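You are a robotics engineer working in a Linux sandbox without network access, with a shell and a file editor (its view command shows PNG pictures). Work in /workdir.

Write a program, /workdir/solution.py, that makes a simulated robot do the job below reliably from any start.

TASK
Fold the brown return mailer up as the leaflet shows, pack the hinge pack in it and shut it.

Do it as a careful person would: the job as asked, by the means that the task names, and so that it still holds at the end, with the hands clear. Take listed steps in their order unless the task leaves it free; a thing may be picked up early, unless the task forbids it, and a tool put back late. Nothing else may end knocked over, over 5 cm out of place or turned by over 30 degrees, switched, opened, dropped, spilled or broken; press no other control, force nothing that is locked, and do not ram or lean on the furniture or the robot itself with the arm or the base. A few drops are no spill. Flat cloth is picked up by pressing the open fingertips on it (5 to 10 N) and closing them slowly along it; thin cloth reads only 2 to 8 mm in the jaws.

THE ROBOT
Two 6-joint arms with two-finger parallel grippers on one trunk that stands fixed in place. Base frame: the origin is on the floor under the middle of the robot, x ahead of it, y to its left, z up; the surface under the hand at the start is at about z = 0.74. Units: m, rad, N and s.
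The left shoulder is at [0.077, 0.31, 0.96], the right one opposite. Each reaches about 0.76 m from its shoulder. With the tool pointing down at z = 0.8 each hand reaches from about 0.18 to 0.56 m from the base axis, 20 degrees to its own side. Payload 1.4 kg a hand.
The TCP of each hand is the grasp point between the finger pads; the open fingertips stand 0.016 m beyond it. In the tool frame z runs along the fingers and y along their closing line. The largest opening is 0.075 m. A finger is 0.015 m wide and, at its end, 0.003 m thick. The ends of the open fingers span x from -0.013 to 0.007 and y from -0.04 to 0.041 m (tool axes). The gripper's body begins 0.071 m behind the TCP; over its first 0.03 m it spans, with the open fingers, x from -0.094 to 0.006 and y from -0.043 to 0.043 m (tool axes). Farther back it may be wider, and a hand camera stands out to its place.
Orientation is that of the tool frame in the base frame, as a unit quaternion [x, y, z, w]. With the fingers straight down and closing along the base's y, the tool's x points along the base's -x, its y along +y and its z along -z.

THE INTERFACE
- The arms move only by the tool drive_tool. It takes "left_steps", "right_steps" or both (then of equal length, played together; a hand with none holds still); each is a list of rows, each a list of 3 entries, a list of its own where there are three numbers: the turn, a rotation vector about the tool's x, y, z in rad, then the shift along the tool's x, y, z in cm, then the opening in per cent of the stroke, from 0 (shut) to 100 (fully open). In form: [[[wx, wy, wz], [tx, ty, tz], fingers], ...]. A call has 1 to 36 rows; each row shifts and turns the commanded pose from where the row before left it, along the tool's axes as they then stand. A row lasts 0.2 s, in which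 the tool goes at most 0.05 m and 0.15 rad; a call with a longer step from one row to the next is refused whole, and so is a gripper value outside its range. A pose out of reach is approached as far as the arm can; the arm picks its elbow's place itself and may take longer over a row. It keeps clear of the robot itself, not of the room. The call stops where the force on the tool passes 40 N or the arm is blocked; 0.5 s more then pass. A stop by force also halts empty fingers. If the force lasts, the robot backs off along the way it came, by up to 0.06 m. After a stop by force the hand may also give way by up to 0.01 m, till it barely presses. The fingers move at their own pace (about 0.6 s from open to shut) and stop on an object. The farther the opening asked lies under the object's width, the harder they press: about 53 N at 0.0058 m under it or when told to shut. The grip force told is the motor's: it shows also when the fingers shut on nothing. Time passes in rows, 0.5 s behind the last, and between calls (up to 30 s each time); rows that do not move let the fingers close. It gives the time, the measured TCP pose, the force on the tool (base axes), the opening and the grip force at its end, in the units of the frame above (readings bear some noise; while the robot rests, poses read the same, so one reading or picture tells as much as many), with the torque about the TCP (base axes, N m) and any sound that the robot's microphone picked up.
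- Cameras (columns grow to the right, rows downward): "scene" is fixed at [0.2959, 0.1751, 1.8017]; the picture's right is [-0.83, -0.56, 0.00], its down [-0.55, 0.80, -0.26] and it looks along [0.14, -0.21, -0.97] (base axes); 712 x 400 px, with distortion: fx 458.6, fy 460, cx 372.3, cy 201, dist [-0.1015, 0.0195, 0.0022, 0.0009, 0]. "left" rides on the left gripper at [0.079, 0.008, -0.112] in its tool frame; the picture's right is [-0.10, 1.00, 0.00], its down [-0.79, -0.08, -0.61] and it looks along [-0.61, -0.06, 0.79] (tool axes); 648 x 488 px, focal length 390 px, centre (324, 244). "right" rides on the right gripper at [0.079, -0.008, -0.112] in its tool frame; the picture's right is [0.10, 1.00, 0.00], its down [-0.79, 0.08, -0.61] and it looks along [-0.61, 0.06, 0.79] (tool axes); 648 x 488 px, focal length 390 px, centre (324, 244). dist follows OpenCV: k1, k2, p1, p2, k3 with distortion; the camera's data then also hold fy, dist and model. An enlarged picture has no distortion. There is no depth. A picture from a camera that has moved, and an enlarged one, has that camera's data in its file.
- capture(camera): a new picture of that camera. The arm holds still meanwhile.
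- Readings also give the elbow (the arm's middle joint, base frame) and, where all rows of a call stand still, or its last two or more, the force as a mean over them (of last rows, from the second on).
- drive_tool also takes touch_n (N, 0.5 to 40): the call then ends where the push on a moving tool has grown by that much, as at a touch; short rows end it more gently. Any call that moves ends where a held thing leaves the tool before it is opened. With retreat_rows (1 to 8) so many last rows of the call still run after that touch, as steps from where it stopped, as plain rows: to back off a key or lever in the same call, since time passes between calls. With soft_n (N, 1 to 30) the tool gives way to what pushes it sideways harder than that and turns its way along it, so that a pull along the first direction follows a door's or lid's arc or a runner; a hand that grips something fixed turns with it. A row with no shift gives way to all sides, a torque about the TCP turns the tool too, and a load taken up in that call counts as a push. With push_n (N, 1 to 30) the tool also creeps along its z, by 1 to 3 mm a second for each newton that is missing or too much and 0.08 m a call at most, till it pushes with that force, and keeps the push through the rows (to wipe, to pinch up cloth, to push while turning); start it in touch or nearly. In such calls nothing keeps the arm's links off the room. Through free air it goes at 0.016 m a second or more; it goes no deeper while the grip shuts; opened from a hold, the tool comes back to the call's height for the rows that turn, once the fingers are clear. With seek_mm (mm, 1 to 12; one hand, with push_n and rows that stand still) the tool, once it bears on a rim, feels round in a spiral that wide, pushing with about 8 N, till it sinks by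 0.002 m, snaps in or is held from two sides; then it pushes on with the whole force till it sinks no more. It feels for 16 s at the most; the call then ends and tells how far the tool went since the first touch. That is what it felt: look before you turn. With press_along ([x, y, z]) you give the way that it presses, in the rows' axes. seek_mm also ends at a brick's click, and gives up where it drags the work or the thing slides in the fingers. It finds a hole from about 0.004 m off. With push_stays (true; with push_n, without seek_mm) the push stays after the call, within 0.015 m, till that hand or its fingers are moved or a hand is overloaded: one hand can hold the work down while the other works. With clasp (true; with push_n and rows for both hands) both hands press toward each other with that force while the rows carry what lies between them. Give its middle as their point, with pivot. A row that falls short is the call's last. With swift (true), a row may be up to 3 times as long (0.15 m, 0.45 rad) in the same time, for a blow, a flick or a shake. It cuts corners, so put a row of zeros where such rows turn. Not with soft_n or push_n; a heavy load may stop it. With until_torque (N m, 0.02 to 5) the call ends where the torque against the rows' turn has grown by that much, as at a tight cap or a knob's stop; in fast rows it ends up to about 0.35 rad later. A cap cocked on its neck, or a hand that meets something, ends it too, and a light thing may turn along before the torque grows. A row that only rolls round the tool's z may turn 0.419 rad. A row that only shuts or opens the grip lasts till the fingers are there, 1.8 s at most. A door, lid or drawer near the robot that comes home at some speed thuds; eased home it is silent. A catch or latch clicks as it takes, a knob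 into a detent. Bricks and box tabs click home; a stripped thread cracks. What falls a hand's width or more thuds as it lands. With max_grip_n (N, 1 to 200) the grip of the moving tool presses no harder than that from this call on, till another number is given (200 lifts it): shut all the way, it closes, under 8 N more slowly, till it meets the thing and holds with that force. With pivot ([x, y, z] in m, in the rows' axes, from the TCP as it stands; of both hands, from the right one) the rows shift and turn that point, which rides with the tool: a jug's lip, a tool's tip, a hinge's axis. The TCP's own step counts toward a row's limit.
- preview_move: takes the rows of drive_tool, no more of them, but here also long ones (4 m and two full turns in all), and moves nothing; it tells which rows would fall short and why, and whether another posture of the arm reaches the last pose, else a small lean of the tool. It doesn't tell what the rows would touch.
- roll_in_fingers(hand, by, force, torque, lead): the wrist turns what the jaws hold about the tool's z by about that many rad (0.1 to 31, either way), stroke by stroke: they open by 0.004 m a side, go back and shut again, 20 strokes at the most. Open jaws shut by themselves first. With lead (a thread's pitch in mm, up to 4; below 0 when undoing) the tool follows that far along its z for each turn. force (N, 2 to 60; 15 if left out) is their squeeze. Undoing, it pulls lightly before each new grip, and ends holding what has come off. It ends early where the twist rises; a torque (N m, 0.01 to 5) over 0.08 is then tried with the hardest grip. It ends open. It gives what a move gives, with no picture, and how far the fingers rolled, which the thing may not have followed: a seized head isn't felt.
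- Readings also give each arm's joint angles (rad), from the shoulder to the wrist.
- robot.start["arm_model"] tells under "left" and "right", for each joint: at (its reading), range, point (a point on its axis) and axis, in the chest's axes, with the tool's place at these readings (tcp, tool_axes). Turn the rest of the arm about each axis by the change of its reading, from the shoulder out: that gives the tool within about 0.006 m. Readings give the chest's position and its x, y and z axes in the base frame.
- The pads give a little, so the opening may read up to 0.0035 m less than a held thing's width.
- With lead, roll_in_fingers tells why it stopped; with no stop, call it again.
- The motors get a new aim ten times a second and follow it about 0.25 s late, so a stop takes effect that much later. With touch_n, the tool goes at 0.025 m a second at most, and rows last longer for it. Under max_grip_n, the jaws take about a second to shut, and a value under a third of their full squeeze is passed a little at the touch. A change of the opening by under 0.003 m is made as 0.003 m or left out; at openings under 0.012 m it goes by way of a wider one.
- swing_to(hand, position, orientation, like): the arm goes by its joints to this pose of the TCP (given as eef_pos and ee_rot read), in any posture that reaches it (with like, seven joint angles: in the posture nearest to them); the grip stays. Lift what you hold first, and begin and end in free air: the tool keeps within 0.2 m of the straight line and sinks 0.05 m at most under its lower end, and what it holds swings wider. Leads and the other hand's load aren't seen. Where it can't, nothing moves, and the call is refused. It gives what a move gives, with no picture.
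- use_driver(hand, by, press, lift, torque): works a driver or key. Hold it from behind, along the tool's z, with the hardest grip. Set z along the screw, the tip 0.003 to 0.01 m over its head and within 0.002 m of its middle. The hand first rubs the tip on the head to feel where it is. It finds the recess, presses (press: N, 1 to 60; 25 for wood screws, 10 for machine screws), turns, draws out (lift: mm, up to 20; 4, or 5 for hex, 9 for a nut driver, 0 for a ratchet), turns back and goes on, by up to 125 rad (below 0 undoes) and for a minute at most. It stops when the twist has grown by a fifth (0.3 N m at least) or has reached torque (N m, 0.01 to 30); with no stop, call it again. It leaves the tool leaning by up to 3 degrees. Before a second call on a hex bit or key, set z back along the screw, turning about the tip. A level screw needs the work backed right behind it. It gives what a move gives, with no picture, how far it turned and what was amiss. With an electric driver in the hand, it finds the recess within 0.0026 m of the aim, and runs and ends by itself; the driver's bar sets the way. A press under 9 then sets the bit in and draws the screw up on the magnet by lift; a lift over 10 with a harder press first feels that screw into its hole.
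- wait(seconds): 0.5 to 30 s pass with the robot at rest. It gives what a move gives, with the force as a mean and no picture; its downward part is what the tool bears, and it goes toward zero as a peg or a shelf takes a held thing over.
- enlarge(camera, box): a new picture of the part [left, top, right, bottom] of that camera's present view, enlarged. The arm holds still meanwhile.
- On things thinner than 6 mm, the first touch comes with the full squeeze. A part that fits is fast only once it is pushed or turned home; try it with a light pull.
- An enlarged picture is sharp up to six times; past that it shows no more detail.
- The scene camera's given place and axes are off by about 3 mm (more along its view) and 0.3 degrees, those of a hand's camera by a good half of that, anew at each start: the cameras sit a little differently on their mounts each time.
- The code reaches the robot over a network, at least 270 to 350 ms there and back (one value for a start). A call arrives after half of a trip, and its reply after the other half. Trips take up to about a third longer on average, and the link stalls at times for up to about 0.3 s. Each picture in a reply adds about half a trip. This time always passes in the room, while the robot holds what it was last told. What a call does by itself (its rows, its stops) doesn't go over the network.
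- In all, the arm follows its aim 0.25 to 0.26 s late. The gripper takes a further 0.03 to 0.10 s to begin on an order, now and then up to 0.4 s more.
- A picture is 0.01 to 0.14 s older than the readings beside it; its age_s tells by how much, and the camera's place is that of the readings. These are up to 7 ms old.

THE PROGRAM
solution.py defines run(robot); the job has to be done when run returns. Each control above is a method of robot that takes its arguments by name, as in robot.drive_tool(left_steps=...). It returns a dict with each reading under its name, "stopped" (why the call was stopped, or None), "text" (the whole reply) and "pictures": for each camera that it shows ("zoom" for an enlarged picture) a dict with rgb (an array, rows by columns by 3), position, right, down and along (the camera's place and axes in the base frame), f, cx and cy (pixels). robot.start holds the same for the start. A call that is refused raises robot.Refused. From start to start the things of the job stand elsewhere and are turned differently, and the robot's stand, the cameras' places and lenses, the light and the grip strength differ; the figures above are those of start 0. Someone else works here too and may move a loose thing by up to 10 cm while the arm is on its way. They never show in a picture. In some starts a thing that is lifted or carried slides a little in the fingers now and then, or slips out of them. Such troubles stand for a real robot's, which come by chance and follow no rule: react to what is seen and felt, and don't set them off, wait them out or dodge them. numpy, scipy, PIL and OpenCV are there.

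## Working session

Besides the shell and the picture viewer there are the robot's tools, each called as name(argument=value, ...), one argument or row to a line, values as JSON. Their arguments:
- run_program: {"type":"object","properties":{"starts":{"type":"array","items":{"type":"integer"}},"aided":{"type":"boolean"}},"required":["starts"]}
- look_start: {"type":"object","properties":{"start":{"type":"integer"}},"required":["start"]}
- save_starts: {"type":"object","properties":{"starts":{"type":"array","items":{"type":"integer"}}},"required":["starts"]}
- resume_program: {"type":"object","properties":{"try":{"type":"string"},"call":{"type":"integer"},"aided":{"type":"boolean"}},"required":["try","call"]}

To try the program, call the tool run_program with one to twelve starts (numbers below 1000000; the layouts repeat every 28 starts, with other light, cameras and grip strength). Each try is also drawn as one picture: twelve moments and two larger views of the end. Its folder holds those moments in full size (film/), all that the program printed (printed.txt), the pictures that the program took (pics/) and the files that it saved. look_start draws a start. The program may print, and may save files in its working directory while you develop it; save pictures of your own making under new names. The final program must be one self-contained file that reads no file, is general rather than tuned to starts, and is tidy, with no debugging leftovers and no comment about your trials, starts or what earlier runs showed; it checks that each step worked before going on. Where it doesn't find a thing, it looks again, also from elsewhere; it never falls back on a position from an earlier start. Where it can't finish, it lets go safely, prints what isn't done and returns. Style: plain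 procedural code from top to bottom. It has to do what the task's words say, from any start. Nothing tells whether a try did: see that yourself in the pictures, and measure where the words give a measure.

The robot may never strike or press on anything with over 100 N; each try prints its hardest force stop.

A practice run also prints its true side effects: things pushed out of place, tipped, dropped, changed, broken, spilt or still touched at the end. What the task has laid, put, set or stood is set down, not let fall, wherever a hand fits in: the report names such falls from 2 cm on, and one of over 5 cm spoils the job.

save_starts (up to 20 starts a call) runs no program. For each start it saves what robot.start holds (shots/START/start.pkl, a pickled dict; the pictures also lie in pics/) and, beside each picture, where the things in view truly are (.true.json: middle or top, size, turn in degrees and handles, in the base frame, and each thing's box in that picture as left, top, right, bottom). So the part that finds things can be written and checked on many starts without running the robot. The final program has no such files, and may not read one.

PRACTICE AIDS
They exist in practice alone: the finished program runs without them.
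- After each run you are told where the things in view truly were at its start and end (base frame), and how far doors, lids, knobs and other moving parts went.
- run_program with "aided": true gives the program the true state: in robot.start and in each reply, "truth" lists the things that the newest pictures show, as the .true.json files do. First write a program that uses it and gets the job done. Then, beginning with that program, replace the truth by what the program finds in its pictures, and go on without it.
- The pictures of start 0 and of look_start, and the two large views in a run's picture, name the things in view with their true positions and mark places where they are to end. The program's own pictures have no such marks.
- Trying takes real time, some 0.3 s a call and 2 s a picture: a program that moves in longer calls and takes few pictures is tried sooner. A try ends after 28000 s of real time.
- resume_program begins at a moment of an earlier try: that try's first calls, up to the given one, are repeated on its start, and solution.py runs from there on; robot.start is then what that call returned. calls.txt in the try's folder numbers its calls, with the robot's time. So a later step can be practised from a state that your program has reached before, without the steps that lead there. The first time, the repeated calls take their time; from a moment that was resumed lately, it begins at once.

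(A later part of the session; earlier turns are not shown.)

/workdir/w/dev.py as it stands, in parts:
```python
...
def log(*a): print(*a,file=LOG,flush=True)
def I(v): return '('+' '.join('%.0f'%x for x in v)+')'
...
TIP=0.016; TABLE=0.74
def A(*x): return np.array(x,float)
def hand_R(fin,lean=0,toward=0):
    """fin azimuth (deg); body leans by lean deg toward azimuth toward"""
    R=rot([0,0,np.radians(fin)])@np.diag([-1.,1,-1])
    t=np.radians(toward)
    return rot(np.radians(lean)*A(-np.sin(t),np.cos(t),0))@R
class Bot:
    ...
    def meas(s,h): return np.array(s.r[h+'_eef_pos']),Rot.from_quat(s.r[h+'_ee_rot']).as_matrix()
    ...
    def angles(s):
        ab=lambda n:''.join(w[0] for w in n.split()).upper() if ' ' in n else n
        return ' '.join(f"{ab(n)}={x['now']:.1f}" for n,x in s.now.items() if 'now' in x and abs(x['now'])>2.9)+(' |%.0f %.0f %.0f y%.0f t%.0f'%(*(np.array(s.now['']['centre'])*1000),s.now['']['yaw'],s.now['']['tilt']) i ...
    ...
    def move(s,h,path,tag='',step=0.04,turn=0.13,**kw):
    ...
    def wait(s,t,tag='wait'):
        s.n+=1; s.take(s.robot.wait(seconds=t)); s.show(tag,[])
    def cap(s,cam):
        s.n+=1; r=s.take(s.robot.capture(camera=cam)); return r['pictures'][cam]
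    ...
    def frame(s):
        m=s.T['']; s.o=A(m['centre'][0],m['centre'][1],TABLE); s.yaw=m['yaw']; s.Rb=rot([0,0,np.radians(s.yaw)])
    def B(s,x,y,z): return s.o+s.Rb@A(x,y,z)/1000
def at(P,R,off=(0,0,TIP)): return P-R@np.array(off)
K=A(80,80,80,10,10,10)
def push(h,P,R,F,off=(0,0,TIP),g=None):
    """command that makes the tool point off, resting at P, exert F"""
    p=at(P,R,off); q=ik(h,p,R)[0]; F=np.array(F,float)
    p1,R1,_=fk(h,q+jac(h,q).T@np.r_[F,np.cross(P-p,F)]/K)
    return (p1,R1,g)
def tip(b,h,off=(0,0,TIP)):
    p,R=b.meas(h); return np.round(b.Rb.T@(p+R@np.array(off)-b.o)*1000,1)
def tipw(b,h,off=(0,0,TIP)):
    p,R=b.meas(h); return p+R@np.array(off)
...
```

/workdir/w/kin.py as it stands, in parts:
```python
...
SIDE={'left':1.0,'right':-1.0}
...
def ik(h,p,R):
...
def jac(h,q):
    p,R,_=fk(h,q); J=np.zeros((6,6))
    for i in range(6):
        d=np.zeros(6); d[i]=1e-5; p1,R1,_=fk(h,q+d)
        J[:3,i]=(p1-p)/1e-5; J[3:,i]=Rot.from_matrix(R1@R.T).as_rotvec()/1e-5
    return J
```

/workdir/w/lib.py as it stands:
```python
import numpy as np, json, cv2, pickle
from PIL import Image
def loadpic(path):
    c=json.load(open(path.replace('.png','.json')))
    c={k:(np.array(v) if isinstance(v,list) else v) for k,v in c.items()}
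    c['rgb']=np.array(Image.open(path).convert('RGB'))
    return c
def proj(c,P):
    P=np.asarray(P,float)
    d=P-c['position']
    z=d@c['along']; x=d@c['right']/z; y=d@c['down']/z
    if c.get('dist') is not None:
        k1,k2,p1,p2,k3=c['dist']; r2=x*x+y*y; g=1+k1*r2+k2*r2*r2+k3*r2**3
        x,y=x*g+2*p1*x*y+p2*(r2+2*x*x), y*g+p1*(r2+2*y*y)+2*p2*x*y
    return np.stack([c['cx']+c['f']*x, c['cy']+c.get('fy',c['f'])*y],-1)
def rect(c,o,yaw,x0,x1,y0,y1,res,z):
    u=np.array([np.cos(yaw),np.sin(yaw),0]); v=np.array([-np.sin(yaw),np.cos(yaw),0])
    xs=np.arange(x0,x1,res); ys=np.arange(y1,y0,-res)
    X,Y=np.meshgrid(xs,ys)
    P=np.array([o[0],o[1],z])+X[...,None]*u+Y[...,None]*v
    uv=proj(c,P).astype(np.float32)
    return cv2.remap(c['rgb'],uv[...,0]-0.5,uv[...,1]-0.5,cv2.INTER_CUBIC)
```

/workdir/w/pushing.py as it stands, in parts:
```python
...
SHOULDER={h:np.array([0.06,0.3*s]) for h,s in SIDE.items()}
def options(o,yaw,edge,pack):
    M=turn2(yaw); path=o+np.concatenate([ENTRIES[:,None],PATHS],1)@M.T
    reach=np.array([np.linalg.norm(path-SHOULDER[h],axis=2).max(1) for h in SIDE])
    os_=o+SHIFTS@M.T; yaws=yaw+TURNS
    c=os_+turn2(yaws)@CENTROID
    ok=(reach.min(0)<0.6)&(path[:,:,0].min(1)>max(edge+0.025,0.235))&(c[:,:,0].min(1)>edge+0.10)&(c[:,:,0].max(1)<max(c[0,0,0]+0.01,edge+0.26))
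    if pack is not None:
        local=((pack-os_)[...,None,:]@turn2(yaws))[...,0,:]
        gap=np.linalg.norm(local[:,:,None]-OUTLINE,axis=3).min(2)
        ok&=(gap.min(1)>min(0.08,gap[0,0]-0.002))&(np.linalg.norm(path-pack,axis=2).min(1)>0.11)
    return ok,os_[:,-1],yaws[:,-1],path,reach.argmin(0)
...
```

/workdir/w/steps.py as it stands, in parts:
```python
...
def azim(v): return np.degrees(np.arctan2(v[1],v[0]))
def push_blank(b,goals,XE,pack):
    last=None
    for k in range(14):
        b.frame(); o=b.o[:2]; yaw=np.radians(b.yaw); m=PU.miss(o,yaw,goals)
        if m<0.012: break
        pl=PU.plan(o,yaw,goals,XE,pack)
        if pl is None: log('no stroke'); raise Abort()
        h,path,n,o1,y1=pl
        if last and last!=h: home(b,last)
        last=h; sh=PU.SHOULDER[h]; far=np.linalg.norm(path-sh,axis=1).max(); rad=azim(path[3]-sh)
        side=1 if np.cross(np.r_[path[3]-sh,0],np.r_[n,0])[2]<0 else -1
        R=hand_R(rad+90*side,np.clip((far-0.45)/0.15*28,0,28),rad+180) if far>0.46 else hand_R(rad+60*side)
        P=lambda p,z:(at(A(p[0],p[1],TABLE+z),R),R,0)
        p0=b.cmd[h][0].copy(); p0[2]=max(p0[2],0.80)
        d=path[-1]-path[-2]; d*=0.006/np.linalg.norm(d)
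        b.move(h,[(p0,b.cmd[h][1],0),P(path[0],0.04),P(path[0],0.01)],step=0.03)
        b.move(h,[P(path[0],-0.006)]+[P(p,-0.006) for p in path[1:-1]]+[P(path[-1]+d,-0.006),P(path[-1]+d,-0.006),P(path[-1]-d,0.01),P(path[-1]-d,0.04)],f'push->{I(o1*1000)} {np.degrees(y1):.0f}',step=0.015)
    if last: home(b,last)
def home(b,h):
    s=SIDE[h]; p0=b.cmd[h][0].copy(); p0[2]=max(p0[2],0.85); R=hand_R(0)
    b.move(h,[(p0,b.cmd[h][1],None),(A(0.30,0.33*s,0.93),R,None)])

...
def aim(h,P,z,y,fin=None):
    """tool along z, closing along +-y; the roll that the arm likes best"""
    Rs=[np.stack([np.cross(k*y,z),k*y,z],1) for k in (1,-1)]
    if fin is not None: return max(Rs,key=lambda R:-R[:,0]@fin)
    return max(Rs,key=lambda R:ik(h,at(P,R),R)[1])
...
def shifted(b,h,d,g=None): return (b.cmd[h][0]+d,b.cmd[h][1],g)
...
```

```bash
cd /workdir; w/L
```

```text
[2] 10s push->(319 -12) -94 r (503 -138 791) e(3 -1 4) F(-0 -0 -1) g0.0   |308 -13 742 y-96 t0
[5] 19s push->(306 -48) -90 l (303 216 756) e(0 0 0) F(0 -0 -0) g0.0 ol passed its limit at 40 N (the readings are from after the stop); the commanded pose is now the measured one  |308 -13 742 y-96 t0
[7] 25s push->(306 -48) -90 l (276 165 793) e(2 -2 3) F(0 -1 -1) g0.0   |310 -43 742 y-92 t0
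[9] 32s over l (229 0 763) e(-1 -0 -2) F(4 -4 -2) g0.0   |309 -43 742 y-92 t0
[11] 36s down r (481 -188 781) e(-4 0 -3) F(-0 -1 2) g59.9   |309 -43 742 y-92 t0
[13] 39s lever l (227 1 755) e(1 -1 -17) F(-1 2 7) g0.0  FW=-5.2 |307 -43 754 y-91 t12
[16] 41s in r (483 -144 779) e(-5 -1 1) F(9 -3 -3) g59.9  FW=-5.2 |307 -43 754 y-91 t12
[18] 44s unlever l (224 2 760) e(3 -2 0) F(1 -0 -0) g0.0   |308 -43 746 y-91 t5
[21] 51s pinch r (481 -156 763) e(-3 -3 -3) F(-1 0 1) g2.6  RLW=29.7 |303 -40 742 y-91 t0
[23] 54s carry r (435 -198 760) e(-2 -2 0) F(0 -1 -0) g2.6  RLW=25.8 |382 3 746 y-134 t2
[25] 58s  l (315 117 818) e(0 0 0) F(0 1 0) g60.1 ched as far as the arm can: row 11 (row 11: the arm would meet the robot's body; short by 0.018 m and 0.0 rad) RLW=25.8 |382 3 746 y-134 t2
[26] 59s down l (314 116 816) e(0 0 0) F(0 1 2) g60.1 oached as far as the arm can: row 1 (row 1: the arm would meet the robot's body; short by 0.014 m and 0.0 rad) RLW=25.8 |382 3 746 y-134 t2
[28] 61s lift r (437 -199 785) e(-4 -1 -0) F(0 1 -2) g2.6  RLW=20.0 |384 3 763 y-134 t8
[0.327, 0.059, 0.762]
[30] 63s lift r (437 -198 810) e(-4 -1 0) F(1 -1 -2) g2.6  RLW=15.5 |384 2 780 y-135 t13
[0.327, 0.058, 0.779]
[32] 65s in l (350 84 784) e(2 -3 -4) F(-2 3 5) g60.1  RLW=15.6 |384 2 780 y-135 t13
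[34] 68s lower r (436 -199 760) e(-3 -1 1) F(-1 -0 2) g2.6  RLW=25.7 lid=3.7 |386 3 754 y-135 t6
[35] 71s pinch l (350 86 776) e(-8 4 -12) F(0 -1 2) g3.5  RLW=31.0 FW=24.2 BW=4.6 |391 2 750 y-136 t3
[37] 74s fold50 l (357 78 779) e(-8 5 -9) F(0 0 1) g3.5  RLW=29.3 FW=44.1 BW=4.6 |390 2 744 y-136 t1
[-0.42, 0.08, 0.12]
[39] 76s open l (350 84 780) e(-5 4 -4) F(-0 -2 2) g52.4  RLW=27.6 FW=19.9 |391 2 744 y-136 t1
[41] 82s wait  RLW=27.5 FW=19.9 |391 3 744 y-136 t1
[43] 88s fold70 l (369 67 788) e(-11 7 -11) F(-3 3 6) g2.5  RLW=29.0 FW=66.5 |398 1 742 y-137 t0
[-0.15, -0.1, 0.18]
[45] 90s open l (350 80 782) e(1 1 2) F(1 -1 -1) g52.6  RLW=28.3 FW=32.1 |398 1 743 y-137 t1
[47] 97s wait  RLW=28.2 FW=32.1 |398 1 743 y-137 t1
[49] 103s fold90 l (383 52 796) e(-14 12 -17) F(-4 2 7) g2.5  RLW=28.8 FW=84.9 |406 -1 742 y-139 t0
[0.1, -0.47, 0.03]
[51] 105s open l (363 70 787) e(-2 2 2) F(1 -2 0) g52.3  RLW=28.4 FW=42.4 |404 0 742 y-138 t0
[53] 112s wait  RLW=28.3 FW=42.4 |404 0 742 y-138 t0
[55] 118s fold110 l (394 39 794) e(-15 15 -18) F(-5 2 6) g2.5  RLW=28.3 FW=103.7 |409 0 742 y-139 t0
[0.06, -0.44, -0.11]
[57] 121s open l (371 61 788) e(0 0 1) F(2 -1 1) g52.6  RLW=27.9 FW=52.4 |407 1 742 y-139 t1
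[59] 127s wait  RLW=27.9 FW=52.4 |407 1 742 y-139 t1
UNREACHABLE left [0.386 0.048 0.77 ] [0.59 1.56 0.24 1.95 1.67 1.43] -0.41
abort
```

```bash
cd /workdir; cat >> w/dev.py <<'E'
def wrench(b,h,off=(0,0,TIP)):
    """force and moment (about tool point off) that the arm exerts, from the deflection"""
    q=ik(h,*b.meas(h))[0]; qc=ik(h,*b.cmd[h])[0]; p,R=b.meas(h)
    w=np.linalg.solve(jac(h,q).T,K*(qc-q)); return w[:3],w[3:]-np.cross(R@np.array(off),w[:3])
E
cat > solution.py <<'E'
import sys; sys.path.insert(0,'/workdir/w')
from steps import *
def run(robot):
  try:
    b=Bot(robot); b.cap('scene'); b.frame(); ex,ey,_=b.Rb.T; h='left'
    C=b.B(-35,-54,1.5); u=-ey
    rad=lambda a:u*np.cos(np.radians(a))+ez*np.sin(np.radians(a))
    R0=b.cmd[h][1]; s=np.sign(R0[:,1]@rad(52+90))
    def Rat(a):
        z=-rad(a); y=s*rad(a+90); return np.stack([np.cross(y,z),y,z],1)
    low=lambda g:(0,-s*g/2,TIP)
    R=Rat(52); b.move(h,[(at(C+rad(52)*0.036,R),R,40)]); b.move(h,[(at(C+rad(52)*0.036,R),R,0)]*4,'pinch')
    b.move(h,[push(h,C+rad(a)*0.036,Rat(a),-ez*6,g=0) for a in (65,80,95,110)],'fold',turn=0.1); b.cap(h); log(*map(lambda v:np.round(b.Rb.T@v,2),wrench(b,h)),tip(b,h))
    b.frame(); C=b.B(-35,-54,1.5)
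    for a,t,g in ((112,100,.012),(120,90,.03),(135,80,.03),(150,75,.03),(165,75,.03),(175,75,.03),(185,75,.03)):
        M=0.5*np.radians(0.455*a+4.3); F=M/0.04*(rad(a+90)-rad(a)*np.clip((170-a)/70,0,0.8))
        b.move(h,[push(h,C+rad(a)*0.04,Rat(t),F,low(g),g/0.00075)],f'sw{a}',step=0.01,turn=0.07); b.cap(h); log(*map(lambda v:np.round(b.Rb.T@v,2),wrench(b,h,low(g))),tip(b,h,low(g)),b.angles())
    b.wait(10); R=Rat(75)
    b.move(h,[(at(C+rad(a)*0.04,R,low(.03)),R,40) for a in (160,130,100,70)],'back',step=0.01); b.cap(h); b.wait(5)
    b.move(h,[shifted(b,h,ez*0.04)]); b.cap('scene')
  except Abort: log('abort')
E
```

```text
(no output)
```

resume_program(
  try="025_start22",
  call=59,
  aided=true,
)

```text
start 22: the program ran to its end; ended at 176 s after 25 calls; force stops 1, the hardest at 40 N; side effects: mailer right dust is still touched; picture: runs/026_start22/film.png
truly, at the start (base frame, m): brown return mailer middle [0.415, -0.092, 0.741], turned -93.0 degrees; hinge pack middle [0.617, 0.188, 0.753], turned -88.0 degrees; brown return mailer inside top [0.419, -0.092, 0.743], turned -93.0 degrees; brown return mailer right inner wall middle [0.406, -0.271, 0.741], turned to 0.0 degrees (shut 90.0, open 0.0); brown return mailer right wall top middle [0.407, -0.242, 0.741], turned to 0.0 degrees (shut 90.0, open 0.0); brown return mailer right front ear middle [0.33, -0.201, 0.741], turned to -0.0 degrees (shut 90.0, open 0.0); seat cover middle [0.662, -0.669, 0.798], its own corners [[0.532, -0.786, 0.799], [0.78, -0.791, 0.799], [0.787, -0.559, 0.799], [0.539, -0.554, 0.799]], 100% lying open; brown return mailer right outer wall middle [0.409, -0.212, 0.741], turned to -0.0 degrees (shut 90.0, open 0.0); stool seat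 board middle [0.66, -0.67, 0.789], turned 0.0 degrees; brown return mailer right back ear middle [0.488, -0.21, 0.741], turned to 0.0 degrees (shut 90.0, open 0.0); brown return mailer left inner wall middle [0.424, 0.087, 0.741], turned to 0.0 degrees (shut 90.0, open 0.0)
truly, at the end (base frame, m): brown return mailer middle [0.424, 0.001, 0.743], turned -143.0 degrees; hinge pack middle [0.617, 0.188, 0.753], turned -88.0 degrees; brown return mailer inside top [0.427, -0.002, 0.744], turned -143.0 degrees; brown return mailer right lid wing middle [0.441, -0.185, 0.76], turned to 26.9 degrees (shut 90.0, open 0.0); brown return mailer front wall middle [0.384, 0.056, 0.765], turned to 58.3 degrees (shut 90.0, open 0.0); brown return mailer right back ear middle [0.382, -0.13, 0.745], turned to 1.0 degrees (shut 90.0, open 0.0); brown return mailer left front ear middle [0.475, 0.123, 0.763], turned to 1.0 degrees (shut 90.0, open 0.0); brown return mailer lid middle [0.52, -0.126, 0.75], turned to 3.5 degrees (shut 90.0, open 0.0); brown return mailer tuck flap middle [0.565, -0.185, 0.757], turned to 0.1 degrees (shut 90.0, open 0.0); brown return mailer back wall middle [0.473, -0.063, 0.744], turned to 2.1 degrees (shut 90.0, open 0.0); brown return mailer left outer wall middle [0.52, 0.074, 0.742], turned to 0.8 degrees (shut 90.0, open 0.0); brown return mailer right front ear middle [0.294, -0.013, 0.765], turned to 0.0 degrees (shut 90.0, open 0.0); brown return mailer left wall top middle [0.544, 0.092, 0.742], turned to 0.8 degrees (shut 90.0, open 0.0); brown return mailer right outer wall middle [0.329, -0.071, 0.744], turned to 0.3 degrees (shut 90.0, open 0.0); brown return mailer right wall top middle [0.305, -0.089, 0.745], turned to 0.2 degrees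 (shut 90.0, open 0.0); brown return mailer right inner wall middle [0.281, -0.107, 0.745], turned to 0.1 degrees (shut 90.0, open 0.0)
truly, parts that move: brown return mailer right inner wall turns from 90 (shut) to 0 (open) degrees: 0 at the start, 0 to 0.1 on the way, 0.1 at the end; brown return mailer right wall top turns from 90 (shut) to 0 (open) degrees: 0 at the start, 0 to 0.4 on the way, 0.2 at the end; brown return mailer right front ear turns from 90 (shut) to 0 (open) degrees: -0 at the start, -0 to -0 on the way, 0 at the end; brown return mailer right outer wall turns from 90 (shut) to 0 (open) degrees: -0 at the start, -0 to 1.7 on the way, 0.3 at the end; brown return mailer right back ear turns from 90 (shut) to 0 (open) degrees: 0 at the start, 0 to 1.1 on the way, 1 at the end; brown return mailer left inner wall turns from 90 (shut) to 0 (open) degrees: 0 at the start, 0 to 1.1 on the way, 0.9 at the end; brown return mailer right lid wing turns from 90 (shut) to 0 (open) degrees: 0 at the start, -0.4 to 31 on the way, 26.9 at the end; brown return mailer tuck flap turns from 90 (shut) to 0 (open) degrees: -0 at the start, -0 to 0.1 on the way, 0.1 at the end
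```

```bash
cd /workdir; w/L
```

```text
[3] 132s pinch l (381 85 787) e(-4 4 -5) F(1 -0 1) g2.6  RLW=29.5 FW=52.6 |408 2 744 y-140 t1
[4] 135s fold l (415 51 785) e(-0 -1 -15) F(-12 6 3) g2.6  RLW=28.4 FW=109.9 |412 4 742 y-141 t0
[-9.6  35.26 -2.24] [-8.58 -2.3  -1.05] [-38.9 -37.7  30.3]
[6] 138s sw112 l (434 47 767) e(31 -30 -5) F(3 -0 5) g13.1  RLW=28.2 FW=99.7 lid=4.4 |430 -3 741 y-144 t0
[-5.51 21.57 -4.23] [-4.1  -1.45 -0.41] [-43.4 -27.8  12. ] RLW=28.2 FW=99.7 lid=4.4 |430 -3 741 y-144 t0
[8] 140s sw120 l (438 43 761) e(20 -21 1) F(-7 8 4) g30.6  RLW=28.2 FW=88.1 lid=4.6 |431 -3 741 y-144 t0
[-3.04 12.57 -2.79] [-2.28 -0.92 -0.24] [-44.3 -29.7   5. ] RLW=28.2 FW=88.1 lid=4.6 |431 -3 741 y-144 t0
[10] 142s sw135 l (437 46 761) e(1 -7 -7) F(2 0 6) g30.3  RLW=28.1 FW=79.9 lid=4.6 |431 -3 742 y-144 t0
[ 1.95  0.5  -4.19] [0.45 0.31 0.07] [-45.4 -30.5   2.6] RLW=28.1 FW=79.9 lid=4.6 |431 -3 742 y-144 t0
[12] 144s sw150 l (435 48 761) e(-11 1 -22) F(-4 3 10) g30.2  RLW=28.1 FW=75.4 lid=4.7 |431 -3 742 y-144 t0
[ 0.84  4.42 -9.25] [-0.5  -0.08 -0.06] [-45.2 -31.3   2.3] RLW=28.1 FW=75.4 lid=4.7 |431 -3 742 y-144 t0
[14] 146s sw165 l (435 47 760) e(-16 5 -36) F(-5 5 14) g30.2  RLW=28.1 FW=75.7 lid=4.7 |431 -3 742 y-144 t0
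[ -2.64  12.55 -15.48] [-2.33 -1.06 -0.43] [-44.5 -31.2   1.3] RLW=28.1 FW=75.7 lid=4.7 |431 -3 742 y-144 t0
[16] 148s sw175 l (434 48 759) e(-29 16 -49) F(1 2 19) g30.2  RLW=28.1 FW=76.1 lid=4.6 |431 -3 742 y-144 t0
[ -0.4    6.66 -19.6 ] [-0.89 -0.51 -0.18] [-44.4 -32.    0.2] RLW=28.1 FW=76.1 lid=4.6 |431 -3 742 y-144 t0
[18] 150s sw185 l (434 49 758) e(-53 35 -63) F(-1 3 23) g29.8  RLW=28.0 FW=75.9 lid=4.6 |432 -3 742 y-144 t0
[  1.2    2.92 -23.38] [-0.47 -0.18 -0.07] [-44.  -33.4  -1. ] RLW=28.0 FW=75.9 lid=4.6 |432 -3 742 y-144 t0
[20] 162s wait  RLW=28.0 FW=75.9 lid=4.6 |432 -3 742 y-144 t0
[21] 167s back l (404 72 798) e(0 -1 1) F(4 -2 -1) g30.2  RLW=26.9 FW=58.3 lid=3.5 |425 0 743 y-143 t1
[23] 174s wait  RLW=26.9 FW=58.3 lid=3.5 |425 1 743 y-143 t1
```

```bash
cd /workdir; cat > solution.py <<'E'
import sys; sys.path.insert(0,'/workdir/w')
from steps import *
def run(robot):
  try:
    b=Bot(robot); b.cap('scene'); b.frame(); ex,ey,_=b.Rb.T; h='left'
    C=b.B(-35,-54,1.5); u=-ey
    rad=lambda a:u*np.cos(np.radians(a))+ez*np.sin(np.radians(a))
    R=hand_R(azim(ey),0)
    b.move(h,[shifted(b,h,rad(52)*0.06)]); P=C+rad(52)*0.044
    b.move(h,[(at(P+ez*0.05,R),R,0),(at(P+ez*0.01,R),R,0)])
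    for a,f,t in ((35,4,0),(20,6,0),(0,12,0),(0,12,20)):
        P=C+rad(a)*0.044+rad(a+90)*0.002
        b.move(h,[push(h,P,R,-ez*f)],f'to{a}',step=0.01); b.cap(h); log(*map(lambda v:np.round(b.Rb.T@v,2),wrench(b,h)),tip(b,h),b.angles())
        if t: b.wait(t)
        b.move(h,[(at(C+rad(52)*0.044+ez*0.015,R),R,0)],step=0.01); b.cap(h); log('   rest',b.angles())
    b.wait(30); b.cap('scene'); log(b.angles())
  except Abort: log('abort')
E
```

```text
(no output)
```

resume_program(
  try="025_start22",
  call=59,
  aided=true,
)

```text
start 22: the program ran to its end; ended at 207 s after 22 calls; force stops 0; side effects: mailer right dust is still touched; picture: runs/027_start22/film.png
truly, at the start (base frame, m): brown return mailer middle [0.415, -0.092, 0.741], turned -93.0 degrees; hinge pack middle [0.617, 0.188, 0.753], turned -88.0 degrees; brown return mailer inside top [0.419, -0.092, 0.743], turned -93.0 degrees; brown return mailer right inner wall middle [0.406, -0.271, 0.741], turned to 0.0 degrees (shut 90.0, open 0.0); brown return mailer right wall top middle [0.407, -0.242, 0.741], turned to 0.0 degrees (shut 90.0, open 0.0); brown return mailer right front ear middle [0.33, -0.201, 0.741], turned to -0.0 degrees (shut 90.0, open 0.0); seat cover middle [0.662, -0.669, 0.798], its own corners [[0.532, -0.786, 0.799], [0.78, -0.791, 0.799], [0.787, -0.559, 0.799], [0.539, -0.554, 0.799]], 100% lying open; brown return mailer right outer wall middle [0.409, -0.212, 0.741], turned to -0.0 degrees (shut 90.0, open 0.0); stool seat board middle [0.66, -0.67, 0.789], turned 0.0 degrees; brown return mailer right back ear middle [0.488, -0.21, 0.741], turned to 0.0 degrees (shut 90.0, open 0.0); brown return mailer left inner wall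 middle [0.424, 0.087, 0.741], turned to 0.0 degrees (shut 90.0, open 0.0)
truly, at the end (base frame, m): brown return mailer middle [0.405, 0.003, 0.743], turned -139.0 degrees; hinge pack middle [0.617, 0.188, 0.753], turned -88.0 degrees; brown return mailer inside top [0.408, 0.0, 0.744], turned -139.0 degrees; brown return mailer right lid wing middle [0.436, -0.182, 0.758], turned to 27.9 degrees (shut 90.0, open 0.0); brown return mailer front wall middle [0.353, 0.063, 0.749], turned to 16.5 degrees (shut 90.0, open 0.0); brown return mailer left front ear middle [0.439, 0.137, 0.749], turned to 1.0 degrees (shut 90.0, open 0.0); brown return mailer right back ear middle [0.372, -0.131, 0.746], turned to 1.0 degrees (shut 90.0, open 0.0); brown return mailer lid middle [0.51, -0.117, 0.749], turned to 2.0 degrees (shut 90.0, open 0.0); brown return mailer left outer wall middle [0.495, 0.082, 0.742], turned to 0.6 degrees (shut 90.0, open 0.0); brown return mailer tuck flap middle [0.56, -0.173, 0.753], turned to 0.1 degrees (shut 90.0, open 0.0); brown return mailer back wall middle [0.458, -0.058, 0.744], turned to 0.9 degrees (shut 90.0, open 0.0); brown return mailer left wall top middle [0.518, 0.102, 0.742], turned to 0.8 degrees (shut 90.0, open 0.0); brown return mailer right front ear middle [0.268, -0.013, 0.75], turned to 0.0 degrees (shut 90.0, open 0.0); brown return mailer left inner wall middle [0.54, 0.121, 0.743], turned to 0.8 degrees (shut 90.0, open 0.0); brown return mailer right outer wall middle [0.315, -0.076, 0.744], turned to 0.6 degrees (shut 90.0, open 0.0); brown return mailer right wall top middle [0.292, -0.096, 0.745], turned to 0.2 degrees (shut 90.0, open 0.0)
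truly, parts that move: brown return mailer right inner wall turns from 90 (shut) to 0 (open) degrees: 0 at the start, 0 to 0.1 on the way, 0.1 at the end; brown return mailer right wall top turns from 90 (shut) to 0 (open) degrees: 0 at the start, 0 to 0.3 on the way, 0.2 at the end; brown return mailer right front ear turns from 90 (shut) to 0 (open) degrees: -0 at the start, -0 to -0 on the way, 0 at the end; brown return mailer right outer wall turns from 90 (shut) to 0 (open) degrees: -0 at the start, -0 to 0.7 on the way, 0.6 at the end; brown return mailer right back ear turns from 90 (shut) to 0 (open) degrees: 0 at the start, 0 to 1.1 on the way, 1 at the end; brown return mailer left inner wall turns from 90 (shut) to 0 (open) degrees: 0 at the start, 0 to 0.9 on the way, 0.8 at the end; brown return mailer right lid wing turns from 90 (shut) to 0 (open) degrees: 27.9 at the start, 27.8 to 28.4 on the way, 27.9 at the end; brown return mailer front wall turns from 90 (shut) to 0 (open) degrees: 52.4 at the start, 1.1 to 52.4 on the way, 16.5 at the end
```

```bash
cd /workdir; w/L
```

```text
[4] 134s to35 l (370 97 781) e(3 -5 -5) F(-6 5 3) g0.0  RLW=28.4 FW=26.3 |406 1 742 y-139 t1
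[-1.99  9.59 -2.58] [-2.38 -0.6   0.12] [-35.  -96.7  25.1] RLW=28.4 FW=25.8 |406 1 742 y-139 t1
   rest RLW=28.0 FW=40.1 |406 2 742 y-139 t1
[8] 139s to20 l (368 100 769) e(-1 -3 -7) F(0 -1 3) g0.0  RLW=28.4 FW=12.8 |406 2 742 y-139 t1
[ 0.24  1.21 -3.55] [-0.22 -0.03  0.  ] [ -35.6 -100.    13.1] RLW=28.4 FW=12.8 |406 2 742 y-139 t1
   rest RLW=28.2 FW=31.5 |406 2 743 y-139 t1
[12] 144s to0 l (371 96 758) e(-10 5 -23) F(4 -3 12) g0.0  RLW=28.3 |406 2 743 y-139 t1
[  1.38  -5.79 -10.76] [ 1.51  0.36 -0.1 ] [-35.3 -95.4   1.8] RLW=28.3 |406 2 743 y-139 t1
   rest RLW=28.1 FW=18.9 |406 2 743 y-139 t1
[16] 151s to0 l (370 96 758) e(-9 5 -22) F(2 -2 11) g0.0  RLW=28.3 |406 2 743 y-139 t1
[  1.62  -7.6  -10.65] [ 2.    0.47 -0.07] [-34.3 -95.6   1.7] RLW=28.3 |406 2 743 y-139 t1
[18] 172s wait  RLW=28.3 |406 2 743 y-139 t1
   rest RLW=28.1 FW=16.4 |406 2 743 y-139 t1
[21] 206s wait  RLW=27.9 FW=16.5 |405 3 743 y-139 t1
RLW=27.9 FW=16.5 |405 3 743 y-139 t1
```

```bash
cd /workdir; cat >> w/dev.py <<'E'
def restore(b,run,n):
    """take the commanded poses as they were at that logged call of an earlier try"""
    t=b.r['clock']; H=pickle.load(open(f'/workdir/runs/{run}/hist.pkl','rb'))
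    H=[x for x in H if x[1]['clock']<=t+0.01]; b.cmd=dict(H[-1][2]); log('restored',H[-1][0],H[-1][1]['clock'],t)
    for h in SIDE:
        if b.r[h+'_grip_force']>20: b.g[h]=0
E
cat > solution.py <<'E'
import sys; sys.path.insert(0,'/workdir/w')
from steps import *
def run(robot):
  try:
    b=Bot(robot); restore(b,'025_start22',55); b.cap('scene'); b.frame(); ex,ey,_=b.Rb.T; h='left'
    C=b.B(-35,-54,1.5); u=-ey
    rad=lambda a:u*np.cos(np.radians(a))+ez*np.sin(np.radians(a))
    R0=b.cmd[h][1]; s=np.sign(R0[:,1]@rad(100+90)); p0=b.cmd[h]
    def Rat(a):
        z=-rad(a); y=s*rad(a+90); return np.stack([np.cross(y,z),y,z],1)
    for T,a0 in ((10,60),(30,65),(120,70),(300,70)):
        for k in range(int(np.ceil(T/30))): b.robot.wait(seconds=min(T,30))
        b.cap(h); log(T,b.angles(),np.round(b.r[h+'_moment'],2))
        R=Rat(a0+8); b.move(h,[(at(C+rad(a0+8)*0.036,R),R,60)]*3); b.cap(h); log('   rest',b.angles())
        b.wait(10); R=Rat(b.T['front wall']['now']); P=at(C+rad(b.T['front wall']['now'])*0.032,R)
        b.move(h,[(P,R,60)]+[(P,R,0)]*4); b.move(h,[(p0[0],p0[1],0)],turn=0.1)
  except Abort: log('abort')
E
```

```text
(no output)
```

resume_program(
  try="025_start22",
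  call=55,
  aided=true,
)

```text
start 22: the program ran to its end; ended at 671 s after 41 calls; force stops 1, the hardest at 40 N; side effects: mailer front is still touched; mailer right dust is still touched; picture: runs/028_start22/film.png
truly, at the start (base frame, m): brown return mailer middle [0.415, -0.092, 0.741], turned -93.0 degrees; hinge pack middle [0.617, 0.188, 0.753], turned -88.0 degrees; brown return mailer inside top [0.419, -0.092, 0.743], turned -93.0 degrees; brown return mailer right inner wall middle [0.406, -0.271, 0.741], turned to 0.0 degrees (shut 90.0, open 0.0); brown return mailer right wall top middle [0.407, -0.242, 0.741], turned to 0.0 degrees (shut 90.0, open 0.0); brown return mailer right front ear middle [0.33, -0.201, 0.741], turned to -0.0 degrees (shut 90.0, open 0.0); seat cover middle [0.662, -0.669, 0.798], its own corners [[0.532, -0.786, 0.799], [0.78, -0.791, 0.799], [0.787, -0.559, 0.799], [0.539, -0.554, 0.799]], 100% lying open; brown return mailer right outer wall middle [0.409, -0.212, 0.741], turned to -0.0 degrees (shut 90.0, open 0.0); stool seat board middle [0.66, -0.67, 0.789], turned 0.0 degrees; brown return mailer right back ear middle [0.488, -0.21, 0.741], turned to 0.0 degrees (shut 90.0, open 0.0); brown return mailer left inner wall middle [0.424, 0.087, 0.741], turned to 0.0 degrees (shut 90.0, open 0.0)
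truly, at the end (base frame, m): brown return mailer middle [0.389, 0.002, 0.744], turned -136.0 degrees; hinge pack middle [0.617, 0.188, 0.753], turned -88.0 degrees; brown return mailer inside top [0.392, -0.001, 0.745], turned -136.0 degrees; brown return mailer right lid wing middle [0.429, -0.182, 0.755], turned to 30.6 degrees (shut 90.0, open 0.0); brown return mailer front wall middle [0.357, 0.034, 0.769], turned to 109.3 degrees (shut 90.0, open 0.0); brown return mailer left front ear middle [0.439, 0.113, 0.771], turned to 0.6 degrees (shut 90.0, open 0.0); brown return mailer left outer wall middle [0.476, 0.085, 0.747], turned to 0.8 degrees (shut 90.0, open 0.0); brown return mailer right back ear middle [0.362, -0.134, 0.742], turned to 1.4 degrees (shut 90.0, open 0.0); brown return mailer left wall top middle [0.497, 0.106, 0.749], turned to 0.5 degrees (shut 90.0, open 0.0); brown return mailer lid middle [0.5, -0.113, 0.747], turned to 1.7 degrees (shut 90.0, open 0.0); brown return mailer tuck flap middle [0.552, -0.167, 0.751], turned to 0.0 degrees (shut 90.0, open 0.0); brown return mailer back wall middle [0.445, -0.056, 0.744], turned to 1.1 degrees (shut 90.0, open 0.0); brown return mailer left inner wall middle [0.518, 0.126, 0.75], turned to 0.5 degrees (shut 90.0, open 0.0); brown return mailer left back ear middle [0.526, 0.023, 0.748], turned to 0.8 degrees (shut 90.0, open 0.0); brown return mailer right front ear middle [0.275, -0.045, 0.765], turned to 0.0 degrees (shut 90.0, open 0.0); brown return mailer right outer wall middle [0.303, -0.082, 0.742], turned to 1.5 degrees (shut 90.0, open 0.0)
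truly, parts that move: brown return mailer right inner wall turns from 90 (shut) to 0 (open) degrees: 0 at the start, 0 to 0.1 on the way, 0.1 at the end; brown return mailer right wall top turns from 90 (shut) to 0 (open) degrees: 0 at the start, 0 to 0.4 on the way, 0.3 at the end; brown return mailer right front ear turns from 90 (shut) to 0 (open) degrees: -0 at the start, -0 to -0 on the way, 0 at the end; brown return mailer right outer wall turns from 90 (shut) to 0 (open) degrees: -0 at the start, -0 to 1.7 on the way, 1.5 at the end; brown return mailer right back ear turns from 90 (shut) to 0 (open) degrees: 0 at the start, 0 to 1.4 on the way, 1.4 at the end; brown return mailer left inner wall turns from 90 (shut) to 0 (open) degrees: 0 at the start, 0 to 1.1 on the way, 0.5 at the end; brown return mailer right lid wing turns from 90 (shut) to 0 (open) degrees: 0 at the start, -0.4 to 31 on the way, 30.6 at the end; brown return mailer tuck flap turns from 90 (shut) to 0 (open) degrees: -0 at the start, -0 to 0.1 on the way, 0 at the end
```

```bash
cd /workdir; w/L
```

```text
restored fold110 118.0 118.0
10 RLW=28.3 FW=104.0 |409 0 742 y-139 t0 [ 0.02 -0.43 -0.15]
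   rest RLW=28.0 FW=60.7 |407 1 742 y-139 t1
[5] 144s wait  RLW=27.9 FW=60.7 |407 2 742 y-139 t1
30 RLW=28.5 FW=107.5 |395 3 741 y-137 t0 [-0.24 -0.04  0.11]
   rest RLW=28.1 FW=63.1 |397 4 742 y-138 t0
[11] 194s wait  RLW=28.0 FW=63.1 |397 4 742 y-138 t1
120 RLW=29.2 FW=108.7 |389 3 742 y-136 t1 [-0.18 -0.06  0.2 ]
   rest RLW=28.1 FW=66.1 |391 3 743 y-137 t1
[17] 338s wait  RLW=28.0 FW=66.1 |392 3 743 y-137 t1
300 RLW=29.4 FW=108.1 |387 1 743 y-136 t2 [-0.18 -0.1   0.21]
   rest RLW=28.3 FW=67.5 |390 1 743 y-136 t1
[23] 666s wait  RLW=28.2 FW=67.5 |390 2 743 y-136 t1
```

```bash
cd /workdir; cat >> w/steps.py <<'E'
def wrench_cmd(h,P,R,F,M,off,g=None):
    p=at(P,R,off); q=ik(h,p,R)[0]
    p1,R1,_=fk(h,q+jac(h,q).T@np.r_[F,np.cross(P-p,F)+M]/K)
    return (p1,R1,g)
def pinch_up(b,h,x,N=16,sq=9,top=9,G=0.068,verbose=True):
    b.frame(); ex,ey,_=b.Rb.T
    R0=aim(h,b.B(x,-80,0),-ez,ey); s=np.sign(R0[:,1]@ey)
    Rt=lambda d: rot(-ex*np.radians(d))@R0
    inn=lambda g:(0,s*g/2,TIP); out=lambda g:(0,-s*g/2,TIP); g=G/0.00075
    tilt=lambda:np.degrees(np.arcsin(-s*b.meas(h)[1][2,1]))
    R=Rt(-11); E=b.B(x,-122,0)
    b.move(h,[(at(E+ez*0.05,R,out(G)),R,g),(at(E+ez*0.012,R,out(G)),R,g)])
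    b.move(h,[(at(E-ez*0.004,R,out(G)),R,g)]*2,step=0.006); z=tipw(b,h,out(G))[2]-TABLE
    E=b.B(x,-98,0)+ez*(z-0.003)
    b.move(h,[(at(E,R,out(G)),R,g)]*2,'shove' if verbose else '',step=0.006); E=tipw(b,h,out(G))
    lev=-2
    for i in range(3):
        R=Rt(lev); mid=E+R@(np.array((0,0,TIP))-out(G))
        b.move(h,[push(h,mid,R,-ez*N,g=g)]*3,step=0.008,turn=0.06); t=tilt()
        if verbose: log('  level',round(lev,1),round(t,1),tip(b,h,inn(G)),tip(b,h,out(G)),b.angles())
        if abs(t-lev)<1.5: break
        lev=t
    lev=t; PA=tipw(b,h,inn(G))
    b.move(h,[push(h,PA,Rt(lev-1.5),-ez*N,inn(G),g)]*2,step=0.008,turn=0.06)
    b.move(h,[push(h,PA,Rt(lev-1.5),-ez*N,inn(G),g-12)]*7,max_grip_n=sq)
    for d in np.arange(0,top+0.1,3):
        k=b.r[h+'_finger_gap']
        b.move(h,[push(h,PA,Rt(lev+d),-ez*N,inn(k),g-12)]*2,turn=0.02,max_grip_n=sq); k=b.r[h+'_finger_gap']
        if verbose: log(f'  d{d:.0f} tilt {tilt()-lev:.1f} gap {k*1000:.1f} F {b.r[h+"_grip_force"]}',tip(b,h,inn(k)),tip(b,h,out(k)),b.T['front wall']['now'])
def unpinch(b,h):
    p,R=b.meas(h); b.move(h,[(p,R,100)]*2+[(p+ez*0.05,R,100)],max_grip_n=200)
E
cat > solution.py <<'E'
import sys; sys.path.insert(0,'/workdir/w')
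from steps import *
def run(robot):
  try:
    b=Bot(robot); h='right'
    for i in range(3):
        pinch_up(b,h,60,top=9+3*i); b.cap(h); b.wait(5); unpinch(b,h); log('rest',b.T['front wall']['now'],b.angles())
  except Abort: log('abort')
E
```

```text
(no output)
```

run_program(
  starts=[24],
  aided=true,
)

```text
start 24: the program ran to its end; ended at 0 s after 0 calls; force stops 0; side effects: none; picture: runs/029_start24/film.png
truly, at the start (base frame, m): brown return mailer middle [0.449, -0.07, 0.741], turned 175.0 degrees; hinge pack middle [0.574, 0.25, 0.753], turned -89.0 degrees; brown return mailer inside top [0.448, -0.074, 0.743], turned 175.0 degrees; brown return mailer right back ear middle [0.328, -0.138, 0.741], turned to 0.0 degrees (shut 90.0, open 0.0); brown return mailer right lid wing middle [0.333, -0.221, 0.741], turned to 0.0 degrees (shut 90.0, open 0.0); brown return mailer right wall top middle [0.3, -0.056, 0.741], turned to 0.0 degrees (shut 90.0, open 0.0); brown return mailer right outer wall middle [0.329, -0.059, 0.741], turned to -0.0 degrees (shut 90.0, open 0.0); brown return mailer right inner wall middle [0.27, -0.053, 0.741], turned to 0.0 degrees (shut 90.0, open 0.0); brown return mailer back wall middle [0.441, -0.151, 0.741], turned to -0.0 degrees (shut 90.0, open 0.0); brown return mailer lid middle [0.434, -0.229, 0.741], turned to -0.0 degrees (shut 90.0, open 0.0); brown return mailer right front ear middle [0.343, 0.019, 0.741], turned to -0.0 degrees (shut 90.0, open 0.0); brown return mailer tuck flap middle [0.427, -0.304, 0.741], turned to -0.0 degrees (shut 90.0, open 0.0); brown return mailer front wall middle [0.456, 0.01, 0.741], turned to 0.0 degrees (shut 90.0, open 0.0); brown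 return mailer left lid wing middle [0.534, -0.24, 0.741], turned to 0.0 degrees (shut 90.0, open 0.0); brown return mailer left back ear middle [0.554, -0.16, 0.741], turned to 0.0 degrees (shut 90.0, open 0.0); brown return mailer left outer wall middle [0.568, -0.082, 0.741], turned to -0.0 degrees (shut 90.0, open 0.0)
truly, at the end (base frame, m): brown return mailer middle [0.449, -0.07, 0.741], turned 175.0 degrees; hinge pack middle [0.574, 0.25, 0.753], turned -89.0 degrees; brown return mailer inside top [0.448, -0.074, 0.743], turned 175.0 degrees; brown return mailer right back ear middle [0.328, -0.138, 0.741], turned to 0.0 degrees (shut 90.0, open 0.0); brown return mailer right lid wing middle [0.333, -0.221, 0.741], turned to 0.0 degrees (shut 90.0, open 0.0); brown return mailer right wall top middle [0.3, -0.056, 0.741], turned to 0.0 degrees (shut 90.0, open 0.0); brown return mailer right outer wall middle [0.329, -0.059, 0.741], turned to -0.0 degrees (shut 90.0, open 0.0); brown return mailer right inner wall middle [0.27, -0.053, 0.741], turned to 0.0 degrees (shut 90.0, open 0.0); brown return mailer back wall middle [0.441, -0.151, 0.741], turned to -0.0 degrees (shut 90.0, open 0.0); brown return mailer lid middle [0.434, -0.229, 0.741], turned to -0.0 degrees (shut 90.0, open 0.0); brown return mailer right front ear middle [0.343, 0.019, 0.741], turned to -0.0 degrees (shut 90.0, open 0.0); brown return mailer tuck flap middle [0.427, -0.304, 0.741], turned to -0.0 degrees (shut 90.0, open 0.0); brown return mailer front wall middle [0.456, 0.01, 0.741], turned to 0.0 degrees (shut 90.0, open 0.0); brown return mailer left lid wing middle [0.534, -0.24, 0.741], turned to 0.0 degrees (shut 90.0, open 0.0); brown return mailer left back ear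 middle [0.554, -0.16, 0.741], turned to 0.0 degrees (shut 90.0, open 0.0); brown return mailer left outer wall middle [0.568, -0.082, 0.741], turned to -0.0 degrees (shut 90.0, open 0.0)
truly, parts that move: brown return mailer right back ear turns from 90 (shut) to 0 (open) degrees: 0 at the start, 0 to 0 on the way, 0 at the end; brown return mailer right lid wing turns from 90 (shut) to 0 (open) degrees: 0 at the start, 0 to 0 on the way, 0 at the end; brown return mailer right wall top turns from 90 (shut) to 0 (open) degrees: 0 at the start, 0 to 0 on the way, 0 at the end; brown return mailer right outer wall turns from 90 (shut) to 0 (open) degrees: -0 at the start, -0 to -0 on the way, -0 at the end; brown return mailer right inner wall turns from 90 (shut) to 0 (open) degrees: 0 at the start, 0 to 0 on the way, 0 at the end; brown return mailer back wall turns from 90 (shut) to 0 (open) degrees: -0 at the start, -0 to -0 on the way, -0 at the end; brown return mailer lid turns from 90 (shut) to 0 (open) degrees: -0 at the start, -0 to -0 on the way, -0 at the end; brown return mailer right front ear turns from 90 (shut) to 0 (open) degrees: -0 at the start, -0 to -0 on the way, -0 at the end
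```

```bash
cd /workdir; w/L
```

```text
UNREACHABLE right [0.397 0.027 0.812] [0.75 1.4  0.24 1.64 1.7  0.84] -0.11
abort
```

```bash
cd /workdir; python3 - <<'E'
s=open('w/steps.py').read()
a=s.index("        side=1 if"); e=s.index("    if last: home(b,last)\n")
s=s[:a]+'''        R,depth=stroke_pose(h,path)
        P=lambda p,z:(at(A(p[0],p[1],TABLE+z),R),R,0)
        p0=b.cmd[h][0].copy(); p0[2]=max(p0[2],0.80)
        d=path[-1]-path[-2]; d*=0.004/np.linalg.norm(d)
        b.move(h,[(p0,b.cmd[h][1],0),P(path[0],0.04),P(path[0],0.01)],step=0.03)
        b.move(h,[P(path[0],-depth)]+[P(p,-depth) for p in path[1:-1]]+[P(path[-1]+d,-depth),P(path[-1]+d,-depth),P(path[-1]-d,0.01),P(path[-1]-d,0.04)],f'push->{I(o1*1000)} {np.degrees(y1):.0f} d{depth*1000:.0f}',step=0.015)
'''+s[e:]
s+='''
HAND=A(*[(x,y,z) for x in (-0.094,0.006) for y in (-0.043,0.043) for z in (-0.071,-0.101)],(0.1,0,-0.112))
def stroke_pose(h,path):
    sh=PU.SHOULDER[h]; rad=azim(path[3]-sh); d=np.r_[path[-1]-path[1],0]; d/=np.linalg.norm(d); best=None
    for lean in (0,10,20,30):
        for fin in range(-90,91,30):
            R=hand_R(rad+fin,lean,rad+180); score=-0.015*lean-0.001*abs(fin); den=9
            for p in (path[0],path[-1]):
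                P=A(p[0],p[1],TABLE); q,m=ik(h,at(P+ez*0.04,R),R); J=jac(h,q); Jt=J[:3]+np.cross(J[3:].T,R[:,2]*TIP).T
                C=Jt/K@Jt.T*1000; den=min(den,C[2,2]-1.1*C[2]@d)
                score-=20*max(0,0.15-m)+200*max(0,0.18-(at(P,R)+HAND@R.T)[:,0].min())
            score+=min(den,1.5)
            if best is None or score>best[0]: best=(score,R,den)
    return best[1],np.clip(best[2]*0.003,0.004,0.008)
'''
open('w/steps.py','w').write(s)
s=open('w/pushing.py').read()
s=s.replace("edge+0.26))","edge+0.28))")
open('w/pushing.py','w').write(s)
s=open('solution.py').read()
s=s.replace("    for i in range(3):","    push_blank(b,[(A(0.385,-0.12),np.pi)],0.2,A(*b.T['hinge pack']['centre'][:2]))\n    for i in range(3):")
open('solution.py','w').write(s)
E
```

```text
(no output)
```

run_program(
  starts=[24],
  aided=true,
)

```text
start 24: the program ran to its end; ended at 122 s after 77 calls; force stops 0; side effects: none; picture: runs/030_start24/film.png
truly, at the start (base frame, m): brown return mailer middle [0.449, -0.07, 0.741], turned 175.0 degrees; hinge pack middle [0.574, 0.25, 0.753], turned -89.0 degrees; brown return mailer inside top [0.448, -0.074, 0.743], turned 175.0 degrees; brown return mailer right back ear middle [0.328, -0.138, 0.741], turned to 0.0 degrees (shut 90.0, open 0.0); brown return mailer right lid wing middle [0.333, -0.221, 0.741], turned to 0.0 degrees (shut 90.0, open 0.0); brown return mailer right wall top middle [0.3, -0.056, 0.741], turned to 0.0 degrees (shut 90.0, open 0.0); brown return mailer right outer wall middle [0.329, -0.059, 0.741], turned to -0.0 degrees (shut 90.0, open 0.0); brown return mailer right inner wall middle [0.27, -0.053, 0.741], turned to 0.0 degrees (shut 90.0, open 0.0); brown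 return mailer back wall middle [0.441, -0.151, 0.741], turned to -0.0 degrees (shut 90.0, open 0.0); brown return mailer lid middle [0.434, -0.229, 0.741], turned to -0.0 degrees (shut 90.0, open 0.0); brown return mailer right front ear middle [0.343, 0.019, 0.741], turned to -0.0 degrees (shut 90.0, open 0.0); brown return mailer tuck flap middle [0.427, -0.304, 0.741], turned to -0.0 degrees (shut 90.0, open 0.0); brown return mailer front wall middle [0.456, 0.01, 0.741], turned to 0.0 degrees (shut 90.0, open 0.0); brown return mailer left lid wing middle [0.534, -0.24, 0.741], turned to 0.0 degrees (shut 90.0, open 0.0); brown return mailer left back ear middle [0.554, -0.16, 0.741], turned to 0.0 degrees (shut 90.0, open 0.0); brown return mailer left outer wall middle [0.568, -0.082, 0.741], turned to -0.0 degrees (shut 90.0, open 0.0)
truly, at the end (base frame, m): brown return mailer middle [0.436, -0.152, 0.742], turned 169.0 degrees; hinge pack middle [0.574, 0.25, 0.753], turned -89.0 degrees; brown return mailer inside top [0.436, -0.156, 0.743], turned 169.0 degrees; brown return mailer front wall middle [0.451, -0.073, 0.742], turned to -0.1 degrees (shut 90.0, open 0.0); brown return mailer right front ear middle [0.339, -0.053, 0.742], turned to 0.0 degrees (shut 90.0, open 0.0); brown return mailer left front ear middle [0.562, -0.095, 0.742], turned to 0.1 degrees (shut 90.0, open 0.0); brown return mailer right outer wall middle [0.318, -0.13, 0.742], turned to -0.0 degrees (shut 90.0, open 0.0); brown return mailer right back ear middle [0.31, -0.209, 0.742], turned to 0.0 degrees (shut 90.0, open 0.0); brown return mailer left outer wall middle [0.554, -0.174, 0.742], turned to -0.0 degrees (shut 90.0, open 0.0); brown return mailer right lid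 wing middle [0.307, -0.291, 0.742], turned to 0.0 degrees (shut 90.0, open 0.0); brown return mailer back wall middle [0.422, -0.231, 0.742], turned to 0.0 degrees (shut 90.0, open 0.0); brown return mailer right wall top middle [0.289, -0.124, 0.742], turned to 0.0 degrees (shut 90.0, open 0.0); brown return mailer left wall top middle [0.584, -0.179, 0.742], turned to 0.0 degrees (shut 90.0, open 0.0); brown return mailer lid middle [0.407, -0.308, 0.742], turned to -0.0 degrees (shut 90.0, open 0.0); brown return mailer right inner wall middle [0.26, -0.119, 0.742], turned to 0.0 degrees (shut 90.0, open 0.0); brown return mailer left inner wall middle [0.612, -0.184, 0.742], turned to 0.0 degrees (shut 90.0, open 0.0)
truly, parts that move: brown return mailer right back ear turns from 90 (shut) to 0 (open) degrees: 0 at the start, 0 to 0 on the way, 0 at the end; brown return mailer right lid wing turns from 90 (shut) to 0 (open) degrees: 0 at the start, 0 to 0 on the way, 0 at the end; brown return mailer right wall top turns from 90 (shut) to 0 (open) degrees: 0 at the start, 0 to 0 on the way, 0 at the end; brown return mailer right outer wall turns from 90 (shut) to 0 (open) degrees: -0 at the start, -0 to -0 on the way, -0 at the end; brown return mailer right inner wall turns from 90 (shut) to 0 (open) degrees: 0 at the start, 0 to 0 on the way, 0 at the end; brown return mailer back wall turns from 90 (shut) to 0 (open) degrees: -0 at the start, -0 to -0 on the way, 0 at the end; brown return mailer lid turns from 90 (shut) to 0 (open) degrees: -0 at the start, -0 to -0 on the way, -0 at the end; brown return mailer right front ear turns from 90 (shut) to 0 (open) degrees: -0 at the start, -0 to -0 on the way, 0 at the end
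```

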